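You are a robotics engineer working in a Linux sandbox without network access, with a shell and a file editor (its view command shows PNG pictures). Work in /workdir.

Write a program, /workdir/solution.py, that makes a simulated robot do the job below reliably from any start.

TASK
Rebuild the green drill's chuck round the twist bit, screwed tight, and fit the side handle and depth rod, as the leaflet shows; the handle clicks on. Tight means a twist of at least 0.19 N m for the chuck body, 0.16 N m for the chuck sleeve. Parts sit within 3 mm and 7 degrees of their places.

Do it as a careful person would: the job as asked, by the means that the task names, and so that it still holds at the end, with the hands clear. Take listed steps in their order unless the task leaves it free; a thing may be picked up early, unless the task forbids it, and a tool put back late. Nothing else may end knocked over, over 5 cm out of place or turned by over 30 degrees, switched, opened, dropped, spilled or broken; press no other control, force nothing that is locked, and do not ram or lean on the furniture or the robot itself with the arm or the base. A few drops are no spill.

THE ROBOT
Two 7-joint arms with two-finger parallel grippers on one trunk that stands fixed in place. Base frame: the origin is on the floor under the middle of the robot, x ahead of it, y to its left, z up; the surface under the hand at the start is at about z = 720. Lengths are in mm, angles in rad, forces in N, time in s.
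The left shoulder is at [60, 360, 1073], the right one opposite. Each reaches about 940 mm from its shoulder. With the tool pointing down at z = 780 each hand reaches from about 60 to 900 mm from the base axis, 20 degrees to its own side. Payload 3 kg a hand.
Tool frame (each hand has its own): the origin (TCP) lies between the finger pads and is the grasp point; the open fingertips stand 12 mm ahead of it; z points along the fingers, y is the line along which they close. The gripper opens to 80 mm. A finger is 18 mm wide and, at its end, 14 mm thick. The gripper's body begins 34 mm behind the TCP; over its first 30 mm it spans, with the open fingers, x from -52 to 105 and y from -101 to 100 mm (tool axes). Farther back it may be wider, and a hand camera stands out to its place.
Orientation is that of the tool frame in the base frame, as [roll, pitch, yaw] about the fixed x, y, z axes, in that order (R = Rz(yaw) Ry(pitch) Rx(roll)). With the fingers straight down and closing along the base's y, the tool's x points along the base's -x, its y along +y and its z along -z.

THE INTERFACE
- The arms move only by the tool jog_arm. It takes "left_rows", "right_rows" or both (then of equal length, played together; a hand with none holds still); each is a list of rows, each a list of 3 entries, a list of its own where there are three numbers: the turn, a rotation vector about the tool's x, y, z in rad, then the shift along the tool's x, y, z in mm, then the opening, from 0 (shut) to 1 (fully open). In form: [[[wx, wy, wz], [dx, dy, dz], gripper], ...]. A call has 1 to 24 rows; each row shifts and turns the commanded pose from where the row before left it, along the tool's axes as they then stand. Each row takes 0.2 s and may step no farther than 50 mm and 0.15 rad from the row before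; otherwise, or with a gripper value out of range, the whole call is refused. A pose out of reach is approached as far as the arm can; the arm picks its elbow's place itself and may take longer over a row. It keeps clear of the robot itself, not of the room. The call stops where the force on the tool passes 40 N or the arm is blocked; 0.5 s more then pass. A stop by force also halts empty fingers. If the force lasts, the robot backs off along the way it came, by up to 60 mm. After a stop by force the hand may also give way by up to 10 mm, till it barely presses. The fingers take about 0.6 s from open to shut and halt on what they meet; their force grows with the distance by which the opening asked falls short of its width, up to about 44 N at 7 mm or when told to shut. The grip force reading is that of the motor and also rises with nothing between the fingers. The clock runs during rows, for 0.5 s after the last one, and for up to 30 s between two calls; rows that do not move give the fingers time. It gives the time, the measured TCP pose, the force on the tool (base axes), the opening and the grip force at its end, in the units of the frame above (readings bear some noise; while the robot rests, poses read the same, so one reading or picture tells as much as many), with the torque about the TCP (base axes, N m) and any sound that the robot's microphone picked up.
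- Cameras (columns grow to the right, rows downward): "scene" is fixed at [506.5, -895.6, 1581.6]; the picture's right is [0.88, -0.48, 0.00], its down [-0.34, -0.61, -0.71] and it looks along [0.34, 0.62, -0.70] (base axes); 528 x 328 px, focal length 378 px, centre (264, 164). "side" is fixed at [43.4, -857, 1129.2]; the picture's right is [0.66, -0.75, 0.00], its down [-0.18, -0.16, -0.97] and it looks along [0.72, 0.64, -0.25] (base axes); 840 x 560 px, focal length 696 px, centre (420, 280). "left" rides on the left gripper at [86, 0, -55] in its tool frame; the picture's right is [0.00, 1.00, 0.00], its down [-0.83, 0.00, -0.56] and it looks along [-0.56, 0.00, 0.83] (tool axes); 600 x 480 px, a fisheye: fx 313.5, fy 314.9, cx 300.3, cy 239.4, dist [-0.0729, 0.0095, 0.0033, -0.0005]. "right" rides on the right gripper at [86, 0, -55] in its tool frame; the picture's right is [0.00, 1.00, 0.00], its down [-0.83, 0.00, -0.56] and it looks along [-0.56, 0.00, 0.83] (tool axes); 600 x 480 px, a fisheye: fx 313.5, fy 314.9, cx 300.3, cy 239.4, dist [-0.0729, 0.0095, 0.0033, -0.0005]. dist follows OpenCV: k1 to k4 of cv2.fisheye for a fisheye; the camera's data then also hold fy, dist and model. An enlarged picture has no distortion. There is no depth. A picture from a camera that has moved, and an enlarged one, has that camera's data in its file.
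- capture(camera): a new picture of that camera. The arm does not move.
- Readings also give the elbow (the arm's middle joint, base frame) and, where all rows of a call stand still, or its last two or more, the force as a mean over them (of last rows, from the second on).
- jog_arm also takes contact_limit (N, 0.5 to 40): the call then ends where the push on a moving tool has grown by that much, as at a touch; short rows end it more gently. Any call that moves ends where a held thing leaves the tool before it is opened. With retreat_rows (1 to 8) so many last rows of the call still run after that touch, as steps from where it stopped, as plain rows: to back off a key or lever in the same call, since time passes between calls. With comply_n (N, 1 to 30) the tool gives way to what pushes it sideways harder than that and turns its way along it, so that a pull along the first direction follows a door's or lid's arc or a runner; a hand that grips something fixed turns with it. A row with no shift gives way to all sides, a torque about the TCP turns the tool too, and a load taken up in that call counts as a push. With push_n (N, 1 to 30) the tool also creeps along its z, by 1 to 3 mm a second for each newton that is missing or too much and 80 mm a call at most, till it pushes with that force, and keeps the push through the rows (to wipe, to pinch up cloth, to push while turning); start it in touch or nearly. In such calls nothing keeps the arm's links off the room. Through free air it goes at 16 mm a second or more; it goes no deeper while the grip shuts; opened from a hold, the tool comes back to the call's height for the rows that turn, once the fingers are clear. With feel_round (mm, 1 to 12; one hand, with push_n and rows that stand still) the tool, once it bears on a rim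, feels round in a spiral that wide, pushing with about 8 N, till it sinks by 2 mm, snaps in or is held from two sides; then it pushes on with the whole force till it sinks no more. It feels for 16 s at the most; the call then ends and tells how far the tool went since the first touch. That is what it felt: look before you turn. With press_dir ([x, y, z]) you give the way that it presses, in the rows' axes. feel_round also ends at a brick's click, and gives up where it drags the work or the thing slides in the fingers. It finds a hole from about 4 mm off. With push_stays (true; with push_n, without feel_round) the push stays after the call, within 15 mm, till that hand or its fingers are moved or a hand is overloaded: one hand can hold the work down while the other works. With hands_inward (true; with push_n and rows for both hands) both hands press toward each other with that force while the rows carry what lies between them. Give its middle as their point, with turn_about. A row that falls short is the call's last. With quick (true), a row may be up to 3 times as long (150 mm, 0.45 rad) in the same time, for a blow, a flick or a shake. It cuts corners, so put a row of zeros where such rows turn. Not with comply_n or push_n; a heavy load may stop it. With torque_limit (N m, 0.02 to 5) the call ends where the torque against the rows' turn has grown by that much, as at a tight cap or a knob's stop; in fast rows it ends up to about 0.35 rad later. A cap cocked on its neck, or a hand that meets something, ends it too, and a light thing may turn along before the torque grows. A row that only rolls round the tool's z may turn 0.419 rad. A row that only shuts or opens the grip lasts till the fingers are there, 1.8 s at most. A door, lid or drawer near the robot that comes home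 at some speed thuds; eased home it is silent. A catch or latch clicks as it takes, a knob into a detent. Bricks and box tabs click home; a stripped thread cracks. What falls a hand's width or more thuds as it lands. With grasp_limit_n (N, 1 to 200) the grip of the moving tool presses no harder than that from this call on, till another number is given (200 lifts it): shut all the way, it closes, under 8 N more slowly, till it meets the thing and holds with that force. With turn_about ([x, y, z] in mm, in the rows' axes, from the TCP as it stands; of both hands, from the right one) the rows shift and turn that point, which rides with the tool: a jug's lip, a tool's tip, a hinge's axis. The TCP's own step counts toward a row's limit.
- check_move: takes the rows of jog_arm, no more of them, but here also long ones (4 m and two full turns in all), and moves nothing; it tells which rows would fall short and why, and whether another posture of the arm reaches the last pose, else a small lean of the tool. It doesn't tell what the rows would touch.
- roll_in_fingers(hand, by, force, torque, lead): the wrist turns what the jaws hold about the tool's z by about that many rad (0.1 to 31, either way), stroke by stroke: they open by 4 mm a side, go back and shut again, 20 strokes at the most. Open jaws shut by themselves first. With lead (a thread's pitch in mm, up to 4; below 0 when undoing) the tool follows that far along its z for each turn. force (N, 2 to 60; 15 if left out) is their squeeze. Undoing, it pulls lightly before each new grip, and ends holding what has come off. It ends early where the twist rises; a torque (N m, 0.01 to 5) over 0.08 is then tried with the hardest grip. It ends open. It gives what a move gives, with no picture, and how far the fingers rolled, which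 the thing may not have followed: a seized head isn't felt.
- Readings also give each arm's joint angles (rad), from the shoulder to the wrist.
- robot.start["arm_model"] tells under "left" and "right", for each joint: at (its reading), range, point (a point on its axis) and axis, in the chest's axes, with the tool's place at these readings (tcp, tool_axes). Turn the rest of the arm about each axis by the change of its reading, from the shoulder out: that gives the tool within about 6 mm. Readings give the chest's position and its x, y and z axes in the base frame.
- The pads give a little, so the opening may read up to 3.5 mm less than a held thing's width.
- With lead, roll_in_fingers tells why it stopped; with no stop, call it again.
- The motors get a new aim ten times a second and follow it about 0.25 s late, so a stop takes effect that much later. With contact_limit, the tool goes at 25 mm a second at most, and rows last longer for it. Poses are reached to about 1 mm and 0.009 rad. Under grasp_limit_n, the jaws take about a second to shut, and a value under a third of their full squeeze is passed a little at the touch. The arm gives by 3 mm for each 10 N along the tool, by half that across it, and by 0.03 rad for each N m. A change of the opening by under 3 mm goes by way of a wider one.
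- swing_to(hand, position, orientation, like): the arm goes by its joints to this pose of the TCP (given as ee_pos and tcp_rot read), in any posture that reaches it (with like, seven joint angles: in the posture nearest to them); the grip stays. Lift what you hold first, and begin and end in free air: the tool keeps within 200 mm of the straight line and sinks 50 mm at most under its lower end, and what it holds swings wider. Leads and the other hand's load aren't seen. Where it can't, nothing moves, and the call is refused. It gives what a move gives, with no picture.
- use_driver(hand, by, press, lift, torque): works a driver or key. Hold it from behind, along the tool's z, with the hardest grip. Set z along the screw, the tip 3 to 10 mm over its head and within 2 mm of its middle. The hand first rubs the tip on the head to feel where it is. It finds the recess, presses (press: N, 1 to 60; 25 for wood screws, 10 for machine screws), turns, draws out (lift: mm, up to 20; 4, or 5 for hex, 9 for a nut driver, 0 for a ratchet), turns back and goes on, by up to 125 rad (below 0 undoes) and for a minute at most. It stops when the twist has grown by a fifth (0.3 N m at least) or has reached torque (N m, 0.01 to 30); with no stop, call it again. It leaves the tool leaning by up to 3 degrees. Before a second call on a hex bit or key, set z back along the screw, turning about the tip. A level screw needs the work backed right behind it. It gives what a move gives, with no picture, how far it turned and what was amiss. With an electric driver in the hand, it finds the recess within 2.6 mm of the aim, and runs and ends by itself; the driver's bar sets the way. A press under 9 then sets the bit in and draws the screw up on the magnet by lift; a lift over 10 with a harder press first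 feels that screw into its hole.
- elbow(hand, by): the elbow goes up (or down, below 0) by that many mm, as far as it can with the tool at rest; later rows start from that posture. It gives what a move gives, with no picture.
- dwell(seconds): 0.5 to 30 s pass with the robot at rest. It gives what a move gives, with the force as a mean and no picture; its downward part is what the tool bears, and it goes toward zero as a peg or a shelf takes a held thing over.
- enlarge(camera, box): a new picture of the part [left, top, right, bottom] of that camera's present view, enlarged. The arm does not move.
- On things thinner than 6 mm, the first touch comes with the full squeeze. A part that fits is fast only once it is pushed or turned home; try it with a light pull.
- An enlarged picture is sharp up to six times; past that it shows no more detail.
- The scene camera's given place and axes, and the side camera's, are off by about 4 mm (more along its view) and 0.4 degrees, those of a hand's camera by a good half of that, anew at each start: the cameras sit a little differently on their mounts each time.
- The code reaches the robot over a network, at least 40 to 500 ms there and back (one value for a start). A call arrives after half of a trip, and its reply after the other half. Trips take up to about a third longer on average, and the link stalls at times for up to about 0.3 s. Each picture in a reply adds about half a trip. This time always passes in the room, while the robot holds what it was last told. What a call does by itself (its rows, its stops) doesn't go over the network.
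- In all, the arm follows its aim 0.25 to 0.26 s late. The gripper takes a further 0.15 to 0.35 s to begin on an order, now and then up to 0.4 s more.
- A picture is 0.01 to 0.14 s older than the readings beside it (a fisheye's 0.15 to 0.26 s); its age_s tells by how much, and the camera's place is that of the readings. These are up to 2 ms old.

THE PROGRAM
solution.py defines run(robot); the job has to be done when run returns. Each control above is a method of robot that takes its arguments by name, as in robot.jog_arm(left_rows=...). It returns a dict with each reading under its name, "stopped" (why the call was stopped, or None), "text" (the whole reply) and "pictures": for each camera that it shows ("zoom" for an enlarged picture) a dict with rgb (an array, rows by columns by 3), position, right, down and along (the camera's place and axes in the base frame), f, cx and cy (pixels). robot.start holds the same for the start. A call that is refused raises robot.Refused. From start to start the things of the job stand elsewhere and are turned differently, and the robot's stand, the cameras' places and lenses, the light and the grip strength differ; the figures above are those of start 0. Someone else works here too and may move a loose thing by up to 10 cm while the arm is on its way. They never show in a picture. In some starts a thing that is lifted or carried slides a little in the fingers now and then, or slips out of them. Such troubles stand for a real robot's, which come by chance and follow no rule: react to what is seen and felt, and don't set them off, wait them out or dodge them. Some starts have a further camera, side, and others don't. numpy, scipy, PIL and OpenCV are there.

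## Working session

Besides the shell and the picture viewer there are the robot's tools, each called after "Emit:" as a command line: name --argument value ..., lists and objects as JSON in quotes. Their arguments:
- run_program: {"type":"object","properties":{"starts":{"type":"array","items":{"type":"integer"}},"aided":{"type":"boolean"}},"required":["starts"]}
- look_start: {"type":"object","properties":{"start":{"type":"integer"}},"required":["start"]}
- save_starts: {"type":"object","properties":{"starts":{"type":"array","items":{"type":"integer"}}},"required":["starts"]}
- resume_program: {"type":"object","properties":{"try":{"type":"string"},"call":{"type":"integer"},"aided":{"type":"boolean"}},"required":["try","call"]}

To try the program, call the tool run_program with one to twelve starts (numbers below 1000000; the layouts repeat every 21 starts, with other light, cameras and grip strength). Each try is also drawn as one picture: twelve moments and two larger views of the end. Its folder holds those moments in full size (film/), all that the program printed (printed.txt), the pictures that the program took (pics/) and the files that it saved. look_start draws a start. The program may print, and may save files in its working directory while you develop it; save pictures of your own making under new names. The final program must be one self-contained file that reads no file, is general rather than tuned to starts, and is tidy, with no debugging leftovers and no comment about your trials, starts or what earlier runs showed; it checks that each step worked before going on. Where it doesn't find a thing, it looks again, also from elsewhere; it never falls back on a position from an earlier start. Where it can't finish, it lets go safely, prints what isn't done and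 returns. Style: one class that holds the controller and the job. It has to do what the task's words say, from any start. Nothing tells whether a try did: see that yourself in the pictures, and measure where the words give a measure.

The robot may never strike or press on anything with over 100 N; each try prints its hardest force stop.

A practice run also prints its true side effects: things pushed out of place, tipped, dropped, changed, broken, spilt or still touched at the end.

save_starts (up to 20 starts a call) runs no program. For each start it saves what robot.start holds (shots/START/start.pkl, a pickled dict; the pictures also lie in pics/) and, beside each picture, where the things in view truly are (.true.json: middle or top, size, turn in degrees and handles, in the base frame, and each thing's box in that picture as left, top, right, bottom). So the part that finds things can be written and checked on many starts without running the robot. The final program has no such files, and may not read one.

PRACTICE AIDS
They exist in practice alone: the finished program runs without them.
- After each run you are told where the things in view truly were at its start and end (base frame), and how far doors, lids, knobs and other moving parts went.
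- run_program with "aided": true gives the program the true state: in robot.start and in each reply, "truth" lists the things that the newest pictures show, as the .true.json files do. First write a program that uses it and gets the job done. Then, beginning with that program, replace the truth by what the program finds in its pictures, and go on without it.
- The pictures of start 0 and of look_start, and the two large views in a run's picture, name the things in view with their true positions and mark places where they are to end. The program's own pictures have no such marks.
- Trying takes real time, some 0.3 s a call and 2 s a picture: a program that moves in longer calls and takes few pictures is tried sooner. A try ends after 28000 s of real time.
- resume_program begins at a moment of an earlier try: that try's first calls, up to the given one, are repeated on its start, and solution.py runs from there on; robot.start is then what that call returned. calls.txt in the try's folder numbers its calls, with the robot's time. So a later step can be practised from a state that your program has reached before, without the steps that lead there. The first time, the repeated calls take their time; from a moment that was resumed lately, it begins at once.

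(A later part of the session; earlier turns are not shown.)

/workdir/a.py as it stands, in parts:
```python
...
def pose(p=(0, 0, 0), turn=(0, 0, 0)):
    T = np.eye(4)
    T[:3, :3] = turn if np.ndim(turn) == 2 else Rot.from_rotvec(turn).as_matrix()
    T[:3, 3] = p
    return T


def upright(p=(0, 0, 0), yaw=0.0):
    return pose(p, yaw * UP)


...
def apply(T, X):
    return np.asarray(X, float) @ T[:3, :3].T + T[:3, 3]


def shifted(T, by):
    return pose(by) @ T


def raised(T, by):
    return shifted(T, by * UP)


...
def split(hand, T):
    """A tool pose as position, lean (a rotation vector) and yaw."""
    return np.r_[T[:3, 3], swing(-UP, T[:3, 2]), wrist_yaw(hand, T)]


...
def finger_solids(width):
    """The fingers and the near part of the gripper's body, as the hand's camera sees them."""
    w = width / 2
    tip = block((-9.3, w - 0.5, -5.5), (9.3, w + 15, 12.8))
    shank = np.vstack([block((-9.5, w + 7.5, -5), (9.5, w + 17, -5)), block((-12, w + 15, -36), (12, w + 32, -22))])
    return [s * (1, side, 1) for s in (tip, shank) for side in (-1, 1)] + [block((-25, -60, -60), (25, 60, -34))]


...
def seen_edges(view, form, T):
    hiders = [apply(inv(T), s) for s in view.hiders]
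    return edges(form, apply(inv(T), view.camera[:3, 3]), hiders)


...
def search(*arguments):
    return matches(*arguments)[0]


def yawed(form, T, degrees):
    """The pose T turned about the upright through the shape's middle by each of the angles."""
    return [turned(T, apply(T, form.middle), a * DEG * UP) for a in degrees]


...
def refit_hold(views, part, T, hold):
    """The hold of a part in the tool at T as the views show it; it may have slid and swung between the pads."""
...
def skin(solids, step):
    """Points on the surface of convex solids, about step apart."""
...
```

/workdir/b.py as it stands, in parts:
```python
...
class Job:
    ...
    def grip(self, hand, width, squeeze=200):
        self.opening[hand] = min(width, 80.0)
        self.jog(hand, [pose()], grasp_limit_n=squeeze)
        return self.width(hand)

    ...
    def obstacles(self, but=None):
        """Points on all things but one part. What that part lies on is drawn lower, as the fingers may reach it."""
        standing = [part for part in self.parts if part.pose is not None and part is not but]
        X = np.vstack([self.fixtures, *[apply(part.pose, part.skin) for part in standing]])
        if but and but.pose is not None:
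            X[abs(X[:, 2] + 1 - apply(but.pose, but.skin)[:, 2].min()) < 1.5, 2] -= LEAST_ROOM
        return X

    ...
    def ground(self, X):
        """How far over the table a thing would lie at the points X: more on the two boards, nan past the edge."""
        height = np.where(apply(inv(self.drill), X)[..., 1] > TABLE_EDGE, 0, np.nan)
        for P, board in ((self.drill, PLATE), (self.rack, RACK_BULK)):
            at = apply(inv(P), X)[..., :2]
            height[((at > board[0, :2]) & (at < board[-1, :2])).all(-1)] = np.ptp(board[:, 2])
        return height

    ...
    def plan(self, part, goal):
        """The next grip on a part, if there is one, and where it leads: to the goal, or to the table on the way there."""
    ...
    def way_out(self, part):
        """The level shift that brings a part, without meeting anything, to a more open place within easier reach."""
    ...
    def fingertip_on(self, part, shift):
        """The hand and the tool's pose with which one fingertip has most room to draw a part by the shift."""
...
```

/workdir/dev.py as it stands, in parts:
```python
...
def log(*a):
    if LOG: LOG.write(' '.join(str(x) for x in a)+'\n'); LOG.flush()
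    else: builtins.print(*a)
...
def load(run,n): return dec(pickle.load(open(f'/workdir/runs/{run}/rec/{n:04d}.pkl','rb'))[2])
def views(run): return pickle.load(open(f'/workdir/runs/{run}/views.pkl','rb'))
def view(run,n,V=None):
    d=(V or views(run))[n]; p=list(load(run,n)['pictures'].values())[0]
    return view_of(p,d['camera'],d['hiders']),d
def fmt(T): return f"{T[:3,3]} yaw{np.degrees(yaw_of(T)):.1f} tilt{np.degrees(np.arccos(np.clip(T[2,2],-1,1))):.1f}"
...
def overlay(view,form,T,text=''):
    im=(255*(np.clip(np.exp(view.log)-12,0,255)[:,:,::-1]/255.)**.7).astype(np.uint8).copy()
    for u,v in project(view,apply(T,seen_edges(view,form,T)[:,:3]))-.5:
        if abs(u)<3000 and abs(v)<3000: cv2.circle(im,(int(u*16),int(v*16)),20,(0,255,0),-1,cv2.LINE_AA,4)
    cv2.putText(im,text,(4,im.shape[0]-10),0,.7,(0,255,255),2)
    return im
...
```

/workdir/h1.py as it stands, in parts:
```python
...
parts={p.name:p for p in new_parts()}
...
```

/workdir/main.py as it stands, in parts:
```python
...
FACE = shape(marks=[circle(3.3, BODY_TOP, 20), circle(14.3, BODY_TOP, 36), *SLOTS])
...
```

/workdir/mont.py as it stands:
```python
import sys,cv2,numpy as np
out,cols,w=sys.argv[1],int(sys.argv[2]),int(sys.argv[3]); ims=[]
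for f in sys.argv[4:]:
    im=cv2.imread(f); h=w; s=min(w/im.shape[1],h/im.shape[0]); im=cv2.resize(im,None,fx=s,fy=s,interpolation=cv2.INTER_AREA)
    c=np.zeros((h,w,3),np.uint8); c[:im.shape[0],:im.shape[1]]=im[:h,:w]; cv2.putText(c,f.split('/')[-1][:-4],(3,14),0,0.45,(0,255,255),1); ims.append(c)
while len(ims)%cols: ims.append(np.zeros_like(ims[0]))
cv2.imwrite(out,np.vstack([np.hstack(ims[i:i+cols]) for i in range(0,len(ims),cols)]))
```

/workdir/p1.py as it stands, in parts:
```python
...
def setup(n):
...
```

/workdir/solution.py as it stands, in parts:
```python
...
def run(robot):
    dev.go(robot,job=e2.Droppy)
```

View /workdir/tmp/m.png

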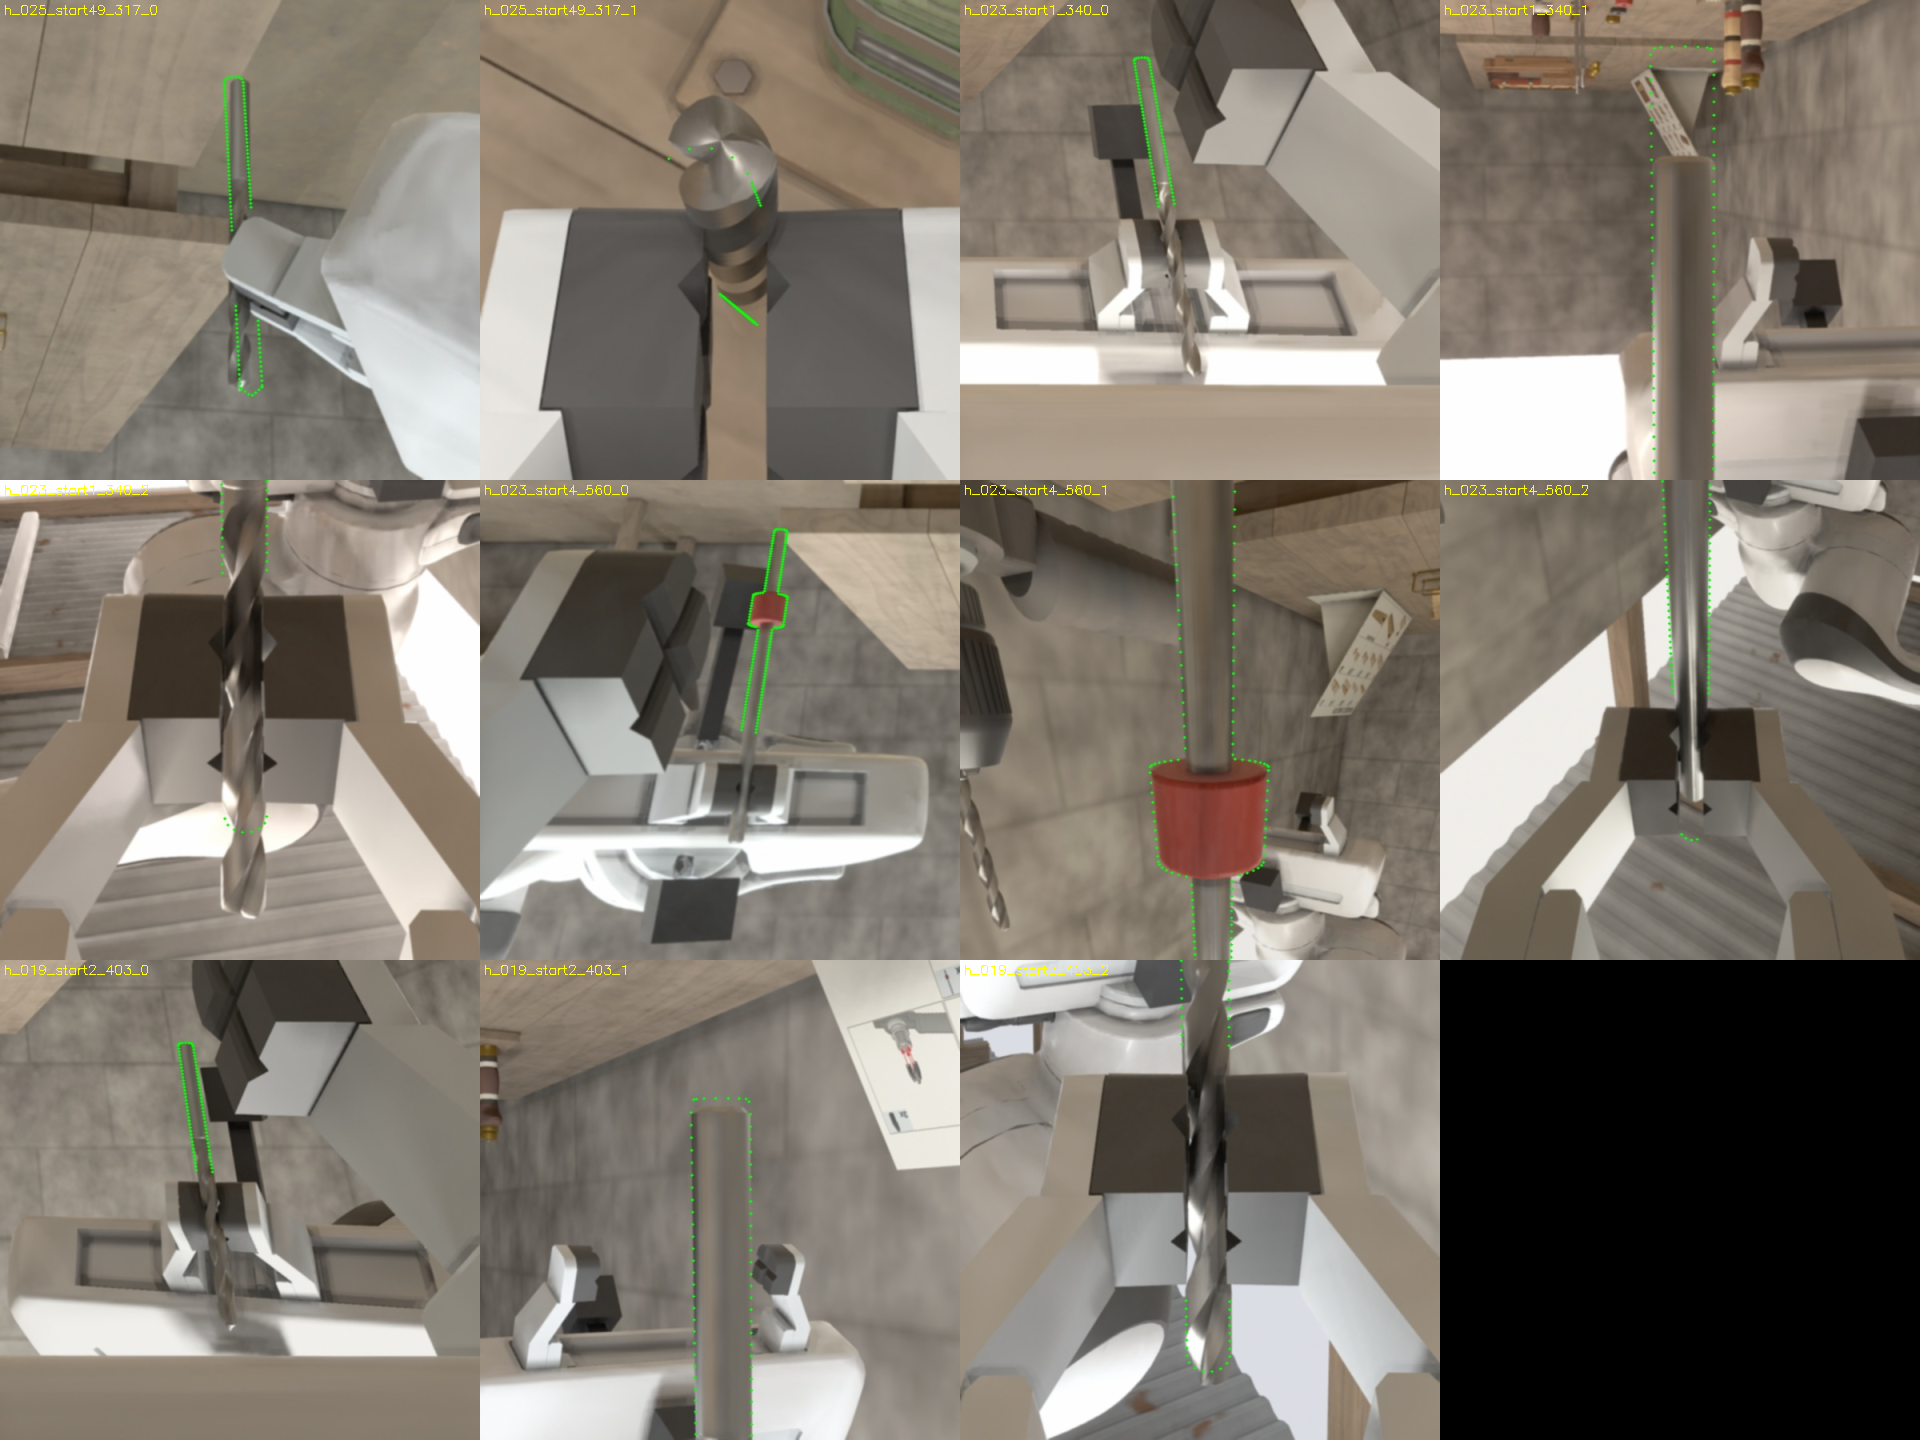

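```bash
cd /workdir; for s in 57 59; do echo == $s; grep -nE '>>>|DROP|TRUTH|FOUND' runs/025_start$s/log.txt | cut -c1-250 | head -24; done; sed -n 116,121p runs/025_start51/log.txt | cut -c1-200; sed -n 131,137p runs/025_start51/log.txt | cut -c1-200;  sed -n 147,152p runs/025_start51/log.txt | cut -c1-200; ls runs/025_start51/ov | grep take_JAW
```

```text
== 57
50:DROP side handle [779.51 -30.74 969.72] yaw-90.8 tilt0.2 last_leg True
51:>>> 63 Trouble: the side handle slipped (induced).
53:TRUTH side handle heard thud, thud last [780.23  14.52 984.63] [([550.0, 243.0, 735.0], -173.0, 0, [720.0, 750.0])]
117:>>> 152 Trouble: the side handle is nowhere to be seen.
119:TRUTH side handle heard thud, thud last [780.23  14.52 984.63] [([550.0, 243.0, 735.0], -173.0, 0, [720.0, 750.0])]
139:FOUND side handle [550.07 243.23 734.95] up [0. 0. 1.] axis [0. 0. 1.] [([550.0, 243.0, 735.0], -173.0, 0, [720.0, 750.0])] t80
174:DROP chuck body [780.64 -31.38 966.89] yaw-0.1 tilt0.2 last_leg True
175:>>> 228 Trouble: the chuck body slipped (induced).
177:TRUTH chuck body heard  last [780.62 -31.34 983.39] [([785.0, -34.0, 968.0], 164.0, 24, [942.0, 993.0])]
213:>>> 298 Trouble: the chuck body is nowhere to be seen.
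215:TRUTH chuck body heard  last [780.62 -31.34 983.39] [([785.0, -34.0, 968.0], 163.0, 24, [942.0, 993.0])]
252:>>> 369 Trouble: the chuck body is nowhere to be seen.
254:TRUTH chuck body heard  last [780.62 -31.34 983.39] [([785.0, -34.0, 968.0], 163.0, 24, [942.0, 993.0])]
289:>>> 437 Trouble: the chuck body is nowhere to be seen.
291:TRUTH chuck body heard  last [780.62 -31.34 983.39] [([785.0, -34.0, 968.0], 163.0, 24, [942.0, 993.0])]
329:>>> 510 Trouble: the chuck body is nowhere to be seen.
331:>>> 511 Not fitted: chuck body, chuck jaw, twist bit, chuck sleeve, depth rod; the chuck body is nowhere to be seen.
== 59
51:DROP side handle [780.29 -29.75 969.83] yaw-89.4 tilt0.3 last_leg True
52:>>> 64 Trouble: the side handle slipped (induced).
54:TRUTH side handle heard thud, thudthud last [779.92  15.53 984.69] [([491.0, -50.0, 15.0], -164.0, 0, [0.0, 30.0])]
108:>>> 135 Trouble: the side handle is nowhere to be seen.
110:TRUTH side handle heard thud, thudthud last [779.92  15.53 984.69] [([491.0, -50.0, 15.0], -164.0, 0, [0.0, 30.0])]
168:>>> 213 Trouble: the side handle is nowhere to be seen.
170:TRUTH side handle heard thud, thudthud last [779.92  15.53 984.69] [([491.0, -50.0, 15.0], -164.0, 0, [0.0, 30.0])]
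229:>>> 291 Trouble: the side handle is nowhere to be seen.
231:TRUTH side handle heard thud, thudthud last [779.92  15.53 984.69] [([491.0, -50.0, 15.0], -164.0, 0, [0.0, 30.0])]
281:>>> 359 Trouble: the side handle is nowhere to be seen.
283:>>> 360 Not fitted: side handle, chuck body, chuck jaw, twist bit, chuck sleeve, depth rod; the side handle is nowhere to be seen.
  plan chuck jaw right grip 40 at [625.  84. 735. -18. -49.   0. 159.] to [591.  -9. 742.  -0. -30.   0.  -0.] False 1.75 2.55 cpu12.8
#134 t=273.4 travel<park  left=18 p=[479.9 378.6 1033.7] F=[-0.2 0.5 -0.1] Mz=0.02 w=79.5 cpu18.0 
#135 t=279.4 travel<take  right=24 p=[570.0 -88.3 865.1] F=[0.2 -0.4 -1.0] Mz=-0.01 w=27.7  
#136 t=283.4 travel<take  right=17 p=[623.1 83.1 765.1] F=[-0.4 -0.2 0.3] Mz=-0.03 w=27.7  
  fit 138 take JAW [644.87  76.69 723.82] yaw-17.2 tilt82.3 share=0.41 err[ 0.6 -0.6 -0. ] true yaw-17.0 tilt83 z[718.0, 732.0]
>>> 138 Trouble: the chuck jaw is not where it was.
  plan chuck jaw right grip 40 at [625.  84. 735. -17. -49.   0. 161.] to [592.  -4. 742. -15. -26.   0. -30.] False 1.88 3.10 cpu12.5
#152 t=333.7 travel<park  left=18 p=[482.0 381.0 1033.9] F=[-0.7 0.2 0.1] Mz=-0.04 w=79.9 cpu17.4 
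#153 t=334.9 park<travel swing_to hand=left p=[479.8 379.6 1034.1] F=[0.7 -0.4 -0.3] Mz=0.01 w=79.9  
#154 t=340.8 travel<take  right=24 p=[570.4 -89.1 867.4] F=[0.2 0.0 0.1] Mz=0.02 w=27.4  
#155 t=344.7 travel<take  right=17 p=[624.4 83.4 766.5] F=[-0.2 0.3 -0.5] Mz=0.0 w=27.4  
  fit 157 take JAW [645.77  76.57 723.77] yaw-15.8 tilt82.3 share=0.42 err[ 1.4 -1.1 -0.1] true yaw-17.0 tilt83 z[718.0, 732.0]
>>> 157 Trouble: the chuck jaw is not where it was.
  plan chuck jaw right grip 47 at [630.  82. 735.  -9. -28.   0. -18.] to [594.   0. 737. -45. -26.   0. 120.] False 1.53 2.93 cpu13.5
#171 t=395.7 travel<park  left=18 p=[480.8 380.6 1034.0] F=[-0.5 0.4 -0.3] Mz=-0.01 w=79.6 cpu18.6 
#172 t=397.1 park<travel swing_to hand=left p=[480.2 379.9 1033.7] F=[-0.6 -0.9 0.6] Mz=0.03 w=79.6  
#173 t=401.9 travel<take  right=19 p=[628.9 82.1 767.0] F=[0.4 -0.2 0.9] Mz=-0.01 w=27.8  
  fit 175 take JAW [645.08  77.05 723.19] yaw-17.0 tilt82.3 share=0.88 err[ 0.8 -0.3 -0.7] true yaw-17.0 tilt83 z[718.0, 732.0]
#176 t=404.1 settle<take  right=1 p=[630.7 82.0 767.1] F=[0.2 -0.5 0.5] Mz=-0.02 w=27.8  
0138_take_JAW0.jpg
0157_take_JAW0.jpg
0175_take_JAW0.jpg
0192_take_JAW0.jpg
0223_take_JAW0.jpg
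0243_take_JAW0.jpg
0261_take_JAW0.jpg
0296_take_JAW0.jpg
```

```bash
cd /workdir; sed -n 37,51p runs/025_start57/log.txt | cut -c1-170; cat > sl1.py <<'E'
import glob,re,sys
for f in sorted(glob.glob('runs/0[12]*/log.txt')):
    L=open(f).read().split('\n'); t0=None; n=0
    for i,l in enumerate(L):
        m=re.match(r'#(\d+) t=([\d.]+) (\S+)',l)
        if m:
            t=float(m[2]); who=m[3]; last=l
            if who.startswith('grip<take'): t0=t; n+=1
        if 'slipped out' in l:
            print(f[5:-8],l[:60],'dt %.1f'%(t-t0),who,re.search(r'p=\[[^]]*\]',last)[0],last[last.index('w='):][:70])
E
python sl1.py
```

```text
#48 t=85.6 lift<let_go  left=4 p=[608.0 12.2 771.5] F=[-0.3 0.9 -0.8] Mz=0.0 w=52.0  
  plan side handle right grip 1 at [578. -42. 736.   0.   0.   0.  40.] to [780. -30. 934.   0.   0.   0.  69.] True 0.74 0.52 cpu1.0
#49 t=90.9 travel<park  left=16 p=[479.2 380.6 1033.6] F=[0.5 1.1 0.9] Mz=-0.03 w=52.0  
#50 t=92.6 park<travel swing_to hand=left p=[479.9 380.3 1033.3] F=[-0.1 0.0 0.1] Mz=-0.02 w=52.0  
#51 t=96.8 travel<take  right=16 p=[578.0 -42.4 768.8] F=[-1.0 0.4 0.2] Mz=0.01 w=79.8  
  fit 54 take HANDLE [576.84 -41.77 719.36] yaw-120.7 tilt0.0 share=0.86 err[-0.   0.1 -0.7] true yaw-121.0 tilt0 z[720.0, 750.0]
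#55 t=100.0 settle<take  right=1 p=[578.0 -42.6 767.5] F=[-0.6 0.2 -0.3] Mz=0.0 w=79.8  
#56 t=100.8 settle<take  right=1 p=[577.3 -41.7 767.5] F=[-0.8 0.0 -0.9] Mz=-0.01 w=79.8  
#57 t=102.8 take<fetch  right=7 cl=5 p=[576.1 -42.5 736.7] F=[0.2 0.8 0.9] Mz=0.0 w=79.8  
#58 t=104.6 grip<take  right=1 grasp_limit_n=200 p=[576.1 -42.6 736.7] F=[-0.2 0.0 -0.5] Mz=-0.01 w=57.4  
#59 t=106.2 fetch<fit_handle  right=5 p=[577.1 -41.9 781.6] F=[-0.2 0.6 -1.5] Mz=-0.02 w=57.4  
  fit 62 refit_hold HANDLE [578.03 -41.28 764.02] yaw-120.5 tilt0.1 share=0.84 err[-0.  -0.3 -1. ] true yaw-120.0 tilt0 z[765.0, 795.0]
#63 t=113.7 travel<hover  right=17 p=[779.1 -31.7 987.3] F=[-0.2 0.4 -0.1] Mz=0.01 w=63.4 cpu1.7 heard: thud thud
DROP side handle [779.51 -30.74 969.72] yaw-90.8 tilt0.2 last_leg True
>>> 63 Trouble: the side handle slipped (induced).Traceback (most recent call last):
  File "/workdir/sl1.py", line 10, in <module>
    print(f[5:-8],l[:60],'dt %.1f'%(t-t0),who,re.search(r'p=\[[^]]*\]',last)[0],last[last.index('w='):][:70])
                                    ~^~~
TypeError: unsupported operand type(s) for -: 'float' and 'NoneType'
```

```bash
cd /workdir; ls runs/025_start57/ov | grep -E 'look_into_BODY' | head -3; python mont.py tmp/m.png 4 420 runs/025_start51/ov/0138_take_JAW0.jpg runs/025_start51/ov/0175_take_JAW0.jpg $(ls runs/025_start57/ov/*look_into_BODY* | head -2)
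```

```text
0236_look_into_BODY0.jpg
0236_look_into_BODY1.jpg
0306_look_into_BODY0.jpg
```

View /workdir/tmp/m.png

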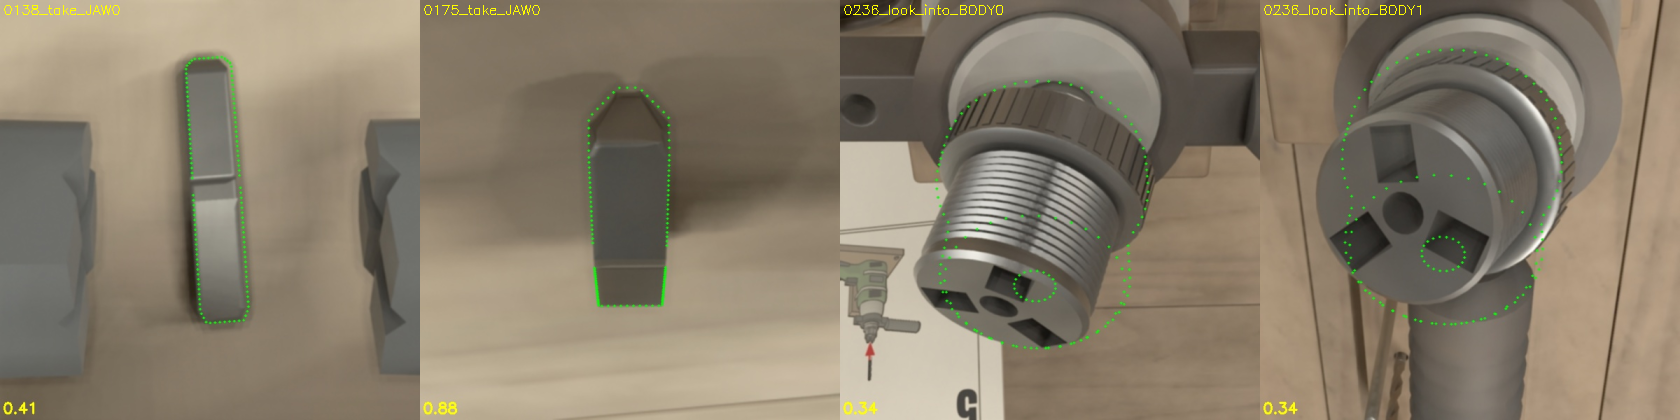

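```bash
cd /workdir; sed -i 's/t0=None; n=0/t0=0; n=0/' sl1.py; python sl1.py | sed 's/Trouble: the //; s/slipped out of the fingers.//' | cut -c1-190
```

```text
015_start1 >>> 34 side handle  dt 60.8 travel<hover p=[674.1 362.0 828.0] w=0.0  stopped in row 8: the held thing left the tool; the commanded p
015_start1 >>> 68 side handle  dt 121.5 travel<hover p=[703.4 -28.0 1046.1] w=0.0  heard: thud | stopped in row 13: the held thing left the tool; 
016_start1 >>> 43 side handle  dt 75.9 travel<hover p=[673.8 366.5 784.0] w=0.3  stopped in row 1: the held thing left the tool; the commanded p
016_start1 >>> 83 side handle  dt 148.2 travel<hover p=[710.7 -30.2 1054.5] w=0.0  heard: thud | stopped in row 14: the held thing left the tool; 
016_start10 >>> 38 side handle  dt 91.6 travel<hover p=[620.8 54.6 785.0] w=0.0  stopped in row 8: the held thing left the tool; the commanded p
016_start11 >>> 141 chuck jaw  dt 352.3 travel<hover p=[610.4 -1.2 792.8] w=0.2  stopped in row 24: the held thing left the tool; the commanded 
016_start11 >>> 178 chuck jaw  dt 436.3 pick<fetch p=[639.1 31.2 790.9] w=0.1  
016_start15 >>> 61 side handle  dt 127.3 travel<hover p=[633.4 46.4 899.1] w=0.0 cpu1.7 stopped in row 7: the held thing left the tool; the comma
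016_start15 >>> 214 chuck jaw  dt 452.3 travel<hover p=[624.1 118.6 860.5] w=0.0  heard: thud | stopped in row 2: the held thing left the tool; t
016_start6 >>> 39 side handle  dt 89.5 travel<hover p=[691.7 75.2 808.8] w=0.0  stopped in row 8: the held thing left the tool; the commanded p
016_start6 >>> 56 side handle  dt 134.5 travel<hover p=[691.2 98.9 779.9] w=0.1  stopped in row 1: the held thing left the tool; the commanded p
016_start6 >>> 73 side handle  dt 179.6 pick<fetch p=[691.5 103.3 780.7] w=0.0  stopped in row 5: the held thing left the tool; the commanded p
019_start1 >>> 160 chuck jaw dt 6.5 travel<hover p=[653.2 193.9 829.7] w=0.0  heard: thud | stopped in row 16: the held thing left the tool; 
019_start7 >>> 40 side handle dt 2.4 fetch<fit_handle p=[713.0 138.3 781.3] w=0.2  stopped in row 5: the held thing left the tool; the commanded p
019_start7 >>> 299 chuck jaw dt 9.9 travel<hover p=[777.7 -41.5 1037.1] w=0.0  heard: thud | stopped in row 22: the held thing left the tool; 
021_start20 >>> 67 side handle  dt 2.7 fetch<fit_handle p=[668.3 85.4 781.9] w=0.0  stopped in row 5: the held thing left the tool; the commanded p
022_start25 >>> 75 depth rod  dt 106.6 travel<hover p=[652.5 -91.3 1175.2] w=0.2  heard: thud thud | stopped in row 17: the held thing left the t
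023_start1 >>> 159 chuck jaw  dt 3.3 travel<hover p=[659.7 -6.0 790.4] w=0.1  
023_start1 >>> 211 chuck jaw  dt 1.5 fetch<fit_jaw p=[599.1 0.4 791.0] w=0.0  
023_start1 >>> 297 twist bit  dt 7.1 travel<hover p=[651.0 158.4 943.3] w=0.1  heard: thud | stopped in row 15: the held thing left the tool; 
023_start10 >>> 82 chuck body  dt 10.3 travel<hover p=[653.1 -142.0 1035.1] w=0.0  heard: thud | stopped in row 13: the held thing left the tool; 
023_start20 >>> 191 chuck jaw  dt 17.2 set_down<fetch p=[599.6 -3.1 752.8] w=0.0  stopped in row 8: the held thing left the tool; the commanded p
023_start20 >>> 287 twist bit  dt 9.4 travel<hover p=[654.8 8.6 1052.6] w=0.0  heard: thud | stopped in row 24: the held thing left the tool; 
023_start4 >>> 289 twist bit  dt 6.7 travel<hover p=[648.9 120.9 929.5] w=0.0  stopped in row 14: the held thing left the tool; the commanded 
023_start4 >>> 445 depth rod  dt 8.6 travel<hover p=[654.3 -54.9 1023.4] w=0.0  heard: thud | stopped in row 23: the held thing left the tool; 
025_start44 >>> 79 chuck body  dt 2.8 fetch<set_body p=[662.7 -267.7 792.3] w=0.1  stopped in row 5: the held thing left the tool; the commanded p
025_start51 >>> 201 chuck jaw  dt 11.3 travel<hover p=[650.8 -8.3 861.7] w=0.0 cpu3.0 stopped in row 17: the held thing left the tool; the comm
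025_start51 >>> 300 chuck jaw  dt 5.5 travel<hover p=[654.4 -0.9 921.0] w=0.1  heard: thud thud | stopped in row 10: the held thing left the t
```

```bash
cd /workdir; cat p1.py; echo ------; cat p3.py
```

```text
# offline planner test on all layouts
import pickle,json,glob,time,sys
from dev import *
LEAF={0:(932,-462,-88),1:(974,-264,-97),2:(968,-440,-93),3:(888,-409,-90),4:(962,-430,-104),5:(968,-458,-79),6:(967,-513,-99),7:(961,-274,-96),8:(1005,-288,-92),9:(901,-393,-105),10:(864,-381,-100),11:(952,-420,-85),12:(1035,-435,-90),13:(900,-285,-100),14:(944,-317,-99),15:(884,-285,-85),16:(882,-368,-102),17:(998,-392,-89),18:(965,-390,-104),19:(959,-380,-75),20:(964,-232,-100)}
def setup(n):
    st=pickle.load(open(f'shots/{n%20}/start.pkl','rb')); j=Job(Record(start=st))
    tr={t['name']:t for t in json.load(open(f'shots/{n%20}/pics/000_scene.true.json'))['things']}
    if n==20: tr={'side handle':dict(centre=(822,76),yaw=13),'chuck body':dict(centre=(700,-173)),'chuck sleeve':dict(centre=(591,-185))}
    off=100 if n in(1,7,8,9,15,17,20) else 50 if n in (4,13,19) else 0
    drill=j.drill=upright((780,-130+off,940),-90*DEG); rack=j.rack=upright((800,130+off,754),-90*DEG); leaflet=upright((*LEAF[n][:2],720),LEAF[n][2]*DEG)
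    j.bulk = [apply(drill, s) for s in DRILL_BULK] + [apply(rack, BURR), apply(leaflet, LEAFLET_BULK)]
    boards = [apply(drill, PLATE) - 3 * UP, apply(rack, RACK_BULK) - 3 * UP]
    j.fixtures = np.vstack([skin(j.bulk[:-1] + boards, 6), skin(j.bulk[-1:], 12) - 12 * leaflet[:3, 1]])
    for part, hole in zip([*j.jaws, j.bit, j.rod], HOLES): part.pose, part.depth = rack @ pose(hole), -hole[2]
    t=tr['side handle']; j.handle.pose=upright((*t['centre'][:2],720),t['yaw']*DEG)@pose((45.3,0,0))
    j.body.pose=upright((*tr['chuck body']['centre'][:2],720)); j.sleeve.pose=upright((*tr['chuck sleeve']['centre'][:2],720))
    def play(hand,poses,**o):
        T=poses[-1]; j.state[hand+'_ee_pos']=T[:3,3]; j.state[hand+'_tcp_rot']=Rot.from_matrix(T[:3,:3]).as_euler('xyz'); j.rows+=len(poses)
        r=j.clearance(hand,poses,j.width(hand),j.obstacles())[0]; j.minroom=min(j.minroom,r.min())
        if r.min()<2: print('   low',hand,len(poses),r.argmin(),r.min(),split(hand,poses[r.argmin()]))
    j.play=play; j.rows=0; j.minroom=99
    for h in SIDE: play(h,[HOME[h]])
    j.check_hold=lambda *a: None
    return j
def sim(j,part,goal,rise,hands=None):
    txt=''
    for _ in range(6):
        r=j.plan(part,goal)
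        if r is None:
            t0=time.time(); sh=j.way_out(part); t1=time.time(); h,T=j.fingertip_on(part,sh); free,sp=j.clearance(h,[shifted(T,k*sh) for k in (0,.15,.3,.6,1)],80,j.obstacles(part))
            txt+=f" DRAG {h} {sh.round()} {np.round(split(h,T)/([1]*3+[DEG]*4))} free{free} spare{sp} {t1-t0:.0f}s {time.time()-t1:.0f}s"
            if free[0]<1 or not sh.any(): raise RuntimeError(txt)
            j.opening[h]=j.state[h+'_width']=80; j.travel(h,raised(T,25)); j.play(h,[raised(shifted(T,sh),25)]); part.pose=shifted(part.pose,sh); continue
        w,e,last=r; h=w.hand
        a=split(h,w.place@w.grip.pose); b=split(h,e.place@w.grip.pose)
        j.minroom=99; j.opening[h]=min(80,w.grip.width+22); j.state[h+'_width']=j.opening[h]
        j.travel(h,raised(w.place@w.grip.pose,j.rises(part)[0])); d=part.depth; part.pose=None; part.depth=0
        j.held=Record(hand=h,part=part,grip=w.grip,hold=inv(w.grip.pose),place=e.place,last_leg=last); j.state[h+'_width']=w.grip.width
        j.play(h,[raised(w.place@w.grip.pose,d+14 if d else 45)]); j.hover(rise if last else 45,*([1] if part is j.bit or part is j.rod else []))
        j.held=None; part.pose=e.place; j.opening[h]=j.state[h+'_width']=min(80,w.grip.width+16); j.play(h,[j.within_reach(h,raised(e.place@w.grip.pose,25))])
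        txt+=f" {h[0]}{([g is w.grip for g in part.grips]+[True]).index(True)}({a[6]/DEG:.0f}>{b[6]/DEG:.0f} c{w.cost:.1f},{e.cost:.1f} r{j.minroom:.0f})"
        if last: return txt
if __name__=='__main__':
  for n in map(int,sys.argv[1:]):
    j=setup(n); D=j.drill; B=upright(D[:3,3]+3.85*UP,n*17*DEG); t0=time.time(); out=[]
    goals=[(D@pose((0,0,-22)),52,None),(raised(B,5.5),23,j.stroke(185,-88)),*[(B@upright(yaw=k*120*DEG)@pose((SLOT,0,18)),42,None) for k in range(3)],(raised(B,18),46,None),(raised(B,16),104,j.stroke(192,117)),(D@pose((LUG,0,-22+RING_TOP-30)),45,None)]
    for part,(g,r,hs) in zip(j.parts,goals):
        try:
            if not os.environ.get('ONLY') or os.environ['ONLY'] in part.name: out.append(part.name.split()[1]+sim(j,part,g,r,hs))
        except RuntimeError as e: out.append('FAIL '+str(e)); j.held=None; [j.play(h,[HOME[h]]) for h in SIDE]
        part.pose=B if part is j.body else g
    print(n,f'{time.time()-t0:.0f}s rows{j.rows}',' | '.join(out),flush=True)
------
# offline planner test with dropped parts
from p1 import *
rng=np.random.default_rng(int(sys.argv[1]))
for n in map(int,sys.argv[2:]):
    j=setup(n); D=j.drill; B=upright(D[:3,3]+3.85*UP,n*17*DEG)
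    goals=[(D@pose((0,0,-22)),52),(raised(B,6),22),*[(B@upright(yaw=k*120*DEG)@pose((SLOT,0,18)),42) for k in range(3)],(raised(B,18),46),(raised(B,16),104),(D@pose((LUG,0,-22+RING_TOP-30)),45)]
    for part,(g,r) in zip(j.parts,goals):
        for _ in range(50):
            k=rng.integers(min(1,len(part.rests)-1),len(part.rests)); yaw=rng.uniform(-180,180); at=np.r_[rng.normal(655,35),D[1,3]+rng.uniform(-100,250),0]
            P=shifted(yawed(part.form,part.rests[k],[yaw])[0],at)
            if cKDTree(j.obstacles(part)[:,:2]).query(apply(P,part.skin)[:,:2])[0].min()>2: break
        part.pose,part.depth=P,0; t0=time.time()
        try: txt=sim(j,part,g,r)
        except RuntimeError as e: txt='FAIL '+str(e); j.held=None; [j.play(h,[HOME[h]]) for h in SIDE]
        print(n,part.name,'rest',k,at[:2].round(),'yaw%.0f'%yaw,f'{time.time()-t0:.0f}s',txt,flush=True)
        part.pose=B if part is j.body else g
```

```bash
cd /workdir; cat > sl2.py <<'E'
import glob,re,sys,pickle,numpy as np
OFF=lambda n:100 if n%21 in(1,7,8,9,15,17,20) else 50 if n%21 in (4,13,19) else 0
for f in sorted(glob.glob('runs/0[12]*/log.txt')):
    L=open(f).read().split('\n'); run=f[5:-8]; off=OFF(int(run.split('start')[1]))
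    for i,l in enumerate(L):
        m=re.match(r'#(\d+) t=([\d.]+) (\S+)',l)
        if m and 'p=[' in l: last=l
        m=re.match(r'>>> (\d+) .*?(handle|body|jaw|bit|sleeve|rod) slipped',l)
        if m:
            n=int(m[1]); p=np.array(re.search(r'p=\[([^]]*)\]',last)[1].split(),float)
            if p[2]<830: continue
            best=None
            for k in range(n+1,n+14):
                try: r=pickle.load(open(f'runs/{run}/rec/{k:04d}.pkl','rb'))[2]
                except Exception: break
                c=[t for t in r.get('truth',[]) if m[2] in t['name'] and not(m[2]=='jaw' and t['tilt']<3 and (abs(t['centre'][2]-761)<1.5 or abs(t['centre'][2]-978)<1.5))]
                if c: best=c[0]
            if best: print(run,m[2],'ind' if 'induced' in l else 'REAL',(p-(0,off,0)).round(),'->',np.array(best['centre'])-(0,off,0),best['tilt'],'d=%.0f'%np.linalg.norm((best['centre']-p)[:2]))
E
python sl2.py | sort -k2,2 -s
```

```text
019_start0 bit ind [825. 133. 834.] -> [825. 130. 772.] 0 d=3
019_start1 bit ind [653. 131. 886.] -> [656. 120. 723.] 90 d=11
019_start2 bit ind [ 654. -128. 1088.] -> [ 677. -179.  723.] 90 d=56
023_start1 bit REAL [651.  58. 943.] -> [667.  66. 723.] 90 d=18
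023_start20 bit REAL [ 655.  -91. 1053.] -> [689. -85. 723.] 90 d=35
023_start4 bit REAL [649.  71. 930.] -> [593. 105. 723.] 90 d=65
025_start49 bit ind [ 653. -131. 1083.] -> [ 654. -190.  723.] 90 d=59
025_start50 bit ind [723. 133. 869.] -> [767. 126. 758.] 90 d=45
019_start0 body ind [ 685. -130. 1035.] -> [ 652. -125.  736.] 0 d=34
019_start1 body ind [ 664. -130. 1042.] -> [ 655. -137.  736.] 0 d=12
019_start1 body ind [ 779. -128.  989.] -> [701. -52. 736.] 0 d=109
023_start10 body REAL [ 653. -142. 1035.] -> [ 658. -231.  736.] 0 d=89
025_start44 body ind [ 780. -129.  989.] -> [ 780. -130.  965.] 0 d=1
025_start57 body ind [ 780. -131.  994.] -> [ 785. -134.  968.] 24 d=5
015_start1 handle REAL [ 703. -128. 1046.] -> [637. -32. 735.] 0 d=117
016_start1 handle REAL [ 711. -130. 1054.] -> [683. -61. 735.] 0 d=75
016_start15 handle REAL [633. -54. 899.] -> [595.  31. 735.] 0 d=93
019_start3 handle ind [ 655. -126. 1032.] -> [652. -76. 753.] 17 d=50
019_start7 handle ind [ 779. -132.  963.] -> [649.  41. 734.] 165 d=216
025_start57 handle ind [ 779. -132.  987.] -> [550. 143. 735.] 0 d=358
025_start59 handle ind [ 780. -130.  986.] -> [ 491. -150.   15.] 0 d=289
016_start15 jaw REAL [624.  19. 860.] -> [622.  23. 736.] 0 d=5
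019_start0 jaw ind [655. -40. 913.] -> [646.  -8. 736.] 0 d=33
019_start0 jaw ind [ 655. -117. 1077.] -> [ 652. -114.  736.] 0 d=4
019_start0 jaw ind [651. -31. 962.] -> [ 782. -122.  983.] 0 d=160
019_start0 jaw ind [650. -77. 960.] -> [ 782. -122.  983.] 0 d=139
019_start1 jaw ind [ 775. -145. 1015.] -> [ 788. -128.  983.] 0 d=21
019_start13 jaw ind [ 777. -119. 1034.] -> [ 684. -159.  723.] 90 d=102
019_start2 jaw ind [ 765. -132. 1013.] -> [ 783. -122.  983.] 0 d=21
019_start7 jaw REAL [ 778. -142. 1037.] -> [ 788. -127.  983.] 0 d=18
025_start49 jaw ind [ 691. -125. 1032.] -> [ 654. -130.  736.] 0 d=37
025_start51 jaw ind [654. -64. 980.] -> [629. -18. 725.] 83 d=53
025_start51 jaw REAL [ 651. -108.  862.] -> [680. -92. 723.] 90 d=33
025_start51 jaw REAL [ 654. -101.  921.] -> [ 714. -191.  723.] 90 d=108
022_start25 rod REAL [ 652. -141. 1175.] -> [ 370. -172.    6.] 93 d=284
023_start4 rod REAL [ 654. -105. 1023.] -> [ 653. -117.  726.] 93 d=12
025_start50 rod ind [652.  82. 921.] -> [660.  76. 726.] 93 d=10
019_start7 sleeve ind [ 658. -163. 1099.] -> [ 663. -204.  738.] 0 d=41
019_start7 sleeve ind [ 776. -132. 1084.] -> [ 780. -130.  983.] 0 d=5
```

```bash
cd /workdir; cat > p8.py <<'E'
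# coverage: dropped parts near the fixtures.  p8.py seed n kinds [x0 x1]
from p1 import *
def stage(n,kind):
    j=setup(n); D=j.drill; B=upright(D[:3,3]+3.85*UP,n*17*DEG)
    goals=[D@pose((0,0,-22)),raised(B,6),*[B@upright(yaw=k*120*DEG)@pose((SLOT,0,18)) for k in range(3)],raised(B,18),raised(B,16),D@pose((LUG,0,-22+RING_TOP-30))]
    k={'handle':0,'body':1,'jaw':3,'bit':5,'sleeve':6,'rod':7}[kind]
    for part,g in zip(j.parts[:k],goals): part.pose=B if part is j.body else g; part.depth=0
    return j,j.parts[k],goals[k]
def trial(j,part,g):
    txt=''
    for _ in range(4):
        r=j.plan(part,g)
        if r is None:
            sh=j.way_out(part); h,T=j.fingertip_on(part,sh); txt+=f' DRAG{h[0]}{sh[:2].round()}'; part.pose=shifted(part.pose,sh); continue
        w,e,last=r; txt+=f" {w.hand[0]}{([g is w.grip for g in part.grips]+[True]).index(True) if not w.grip.rough else 'ROUGH'}"
        return txt
    raise RuntimeError(txt+' endless')
if __name__=='__main__':
  rng=np.random.default_rng(int(sys.argv[1])); x0,x1=map(float,sys.argv[4:6])
  for it in range(int(sys.argv[2])):
    kind=rng.choice(sys.argv[3].split(',')); n=int(rng.integers(21)); j,part,g=stage(n,kind); off=j.drill[1,3]+130
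    for _ in range(500):
        k=rng.integers(len(part.rests)); yaw=rng.uniform(-180,180); at=np.r_[rng.uniform(x0,x1),off+rng.uniform(-260,230),0]
        P=shifted(yawed(part.form,part.rests[k],[yaw])[0],at); G=j.ground(apply(P,part.skin)); 
        if np.ptp(G)>0: continue
        P=raised(P,G[0]); part.pose=P; part.depth=0
        if cKDTree(j.obstacles(part)).query(apply(P,part.skin))[0].min()>3 and cKDTree(np.vstack([skin(j.bulk[:-1],6)])[:,:2]).query(apply(P,part.skin)[:,:2])[0].min()>1: break
    t0=time.time()
    try: txt=trial(j,part,g)
    except RuntimeError as e: txt='FAIL '+str(e)[-40:]
    print(n,kind,'rest',k,'at',(at[:2]-(0,off)).round(),'z%.0f'%G[0],'yaw%.0f'%yaw,f'{time.time()-t0:.0f}s',txt,flush=True)
E
(OMP_NUM_THREADS=1 timeout 560 python p8.py 1 60 jaw 690 760 > tmp/c1.txt 2>&1 & OMP_NUM_THREADS=1 timeout 560 python p8.py 2 60 bit,rod,body,sleeve 680 760 > tmp/c2.txt 2>&1; wait); wc -l tmp/c1.txt tmp/c2.txt; grep -hE 'FAIL|DRAG|Error' tmp/c1.txt tmp/c2.txt; grep -c ROUGH tmp/c1.txt tmp/c2.txt
```

```text
  22 tmp/c1.txt
  50 tmp/c2.txt
  72 total
6 jaw rest 4 at [ 704. -131.] z0 yaw-35 45s  DRAGr[-48. 132.] r42
15 jaw rest 3 at [ 728. -124.] z16 yaw81 34s FAIL huck jaw cannot be reached where it lies
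7 jaw rest 0 at [750.  31.] z0 yaw51 27s  DRAGl[-94. -34.] r8
10 jaw rest 0 at [ 728. -164.] z16 yaw-57 51s  DRAGl[-84. 100.] r3
20 jaw rest 4 at [ 739. -197.] z16 yaw95 63s  DRAGl[-90.   0.] rROUGH
4 bit rest 0 at [ 693. -172.] z0 yaw-87 30s  DRAGr[-47. -17.] r4
17 body rest 1 at [754. -24.] z0 yaw150 23s  DRAGl[-94.  34.] r1
tmp/c1.txt:11
tmp/c2.txt:13
```

```bash
cd /workdir; cat > p9.py <<'E'
from p8 import *
def lying(part,k,at,yaw,z=0): return raised(shifted(yawed(part.form,part.rests[k],[yaw])[0],(*at,0)),z)
CASES=[(9,'jaw',2,(713.8,-90.5),81,0),(15,'jaw',3,(728,-24),81,16),(7,'bit',0,(884.2,182.9),217,0),(9,'jaw',1,(717,-120),90,0),(0,'bit',0,(718,-200),90,0),(0,'jaw',1,(750,100),90,0),(0,'rod',0,(712,-150),92,0),(0,'bit',0,(751,130),90,0)]
if __name__=='__main__':
  for i in map(int,sys.argv[1:]):
    n,kind,k,at,yaw,z=CASES[i]; j,part,g=stage(n,kind); part.pose=lying(part,k,at,yaw,z); part.depth=0; t0=time.time()
    try: txt=trial(j,part,g)
    except RuntimeError as e: txt='FAIL '+str(e)[-40:]+str(j.way_out(part))
    print(i,CASES[i],f'{time.time()-t0:.0f}s',txt,flush=True)
E
(OMP_NUM_THREADS=1 python p9.py 0 2 4 6 & OMP_NUM_THREADS=1 python p9.py 1 3 5 7; wait)
```

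```text
1 (15, 'jaw', 3, (728, -24), 81, 16) 45s FAIL huck jaw cannot be reached where it lies[-80.   0.   0.]
0 (9, 'jaw', 2, (713.8, -90.5), 81, 0) 52s FAIL huck jaw cannot be reached where it lies[-68.94 -12.16   0.  ]
2 (7, 'bit', 0, (884.2, 182.9), 217, 0) 18s FAIL wist bit cannot be reached where it lies[-153.21 -128.56    0.  ]
3 (9, 'jaw', 1, (717, -120), 90, 0) 34s FAIL huck jaw cannot be reached where it lies[-70.   0.   0.]
4 (0, 'bit', 0, (718, -200), 90, 0) 27s FAIL wist bit cannot be reached where it lies[-68.94  12.16   0.  ]
5 (0, 'jaw', 1, (750, 100), 90, 0) 18s FAIL huck jaw cannot be reached where it lies[-93.97 -34.2    0.  ]
7 (0, 'bit', 0, (751, 130), 90, 0) 17s FAIL wist bit cannot be reached where it lies[-93.97 -34.2    0.  ]
6 (0, 'rod', 0, (712, -150), 92, 0) 37s  DRAGr[-69. -12.] rROUGH
```

```bash
cd /workdir; grep -E 'screw_body FACE' runs/025_start49/log.txt | cut -c1-120; cat > h4.py <<'E'
from h1 import *
run='025_start49'; V=views(run); part=parts['twist bit']; d=V[317]; T=d['T']
side=view(run,316,V)[0]; own=view(run,317,V)[0]
import re
B=np.array([l for l in open(f'runs/{run}/log.txt') if 'screw_body FACE' in l][0].split('[')[1].split(']')[0].split(),float)
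side.camera=shifted(side.camera,B-(779.33,-29.78,944.98)); side.hiders=side.hiders+[apply(T,s) for s in finger_solids(d['width'])]
print([len(seen_edges(v,part.form,T@d['hold'])) for v in (side,own)])
fit0=main.fit
def fit1(*a,**k):
    r=fit0(*a,**k); print('   ',fmt(r[0]),round(r[1],2)); return r
main.fit=fit1
for vs in ([side,own],[side]):
    P=T@refit_hold(vs,part,T,d['hold']); print(fmt(P),apply(P,part.form.middle))
cv2.imwrite('tmp/a.png',cv2.resize(np.hstack([overlay(side,part.form,P),overlay(side,part.form,raised(P,1000))]),None,fx=1.6,fy=1.6))
E
python h4.py
```

```text
  fit 136 screw_body FACE [779.97 -29.61 943.7 ] yaw18.0 tilt0.0 share=1.00 err[-0.   0.4 -0.8] true yaw-102.0 tilt0 z[9
[126, 43]
    [660.07 -28.69 997.62] yaw-152.0 tilt5.1 0.5
    [660.07 -28.69 997.62] yaw-152.0 tilt5.1 0.5
[660.07 -28.69 997.62] yaw-152.0 tilt5.1 [ 656.2   -30.15 1043.94]
    [ 655.64  -28.32 1006.27] yaw-152.0 tilt1.4 0.86
[ 655.64  -28.32 1006.27] yaw-152.0 tilt1.4 [ 656.14  -29.34 1052.76]
```

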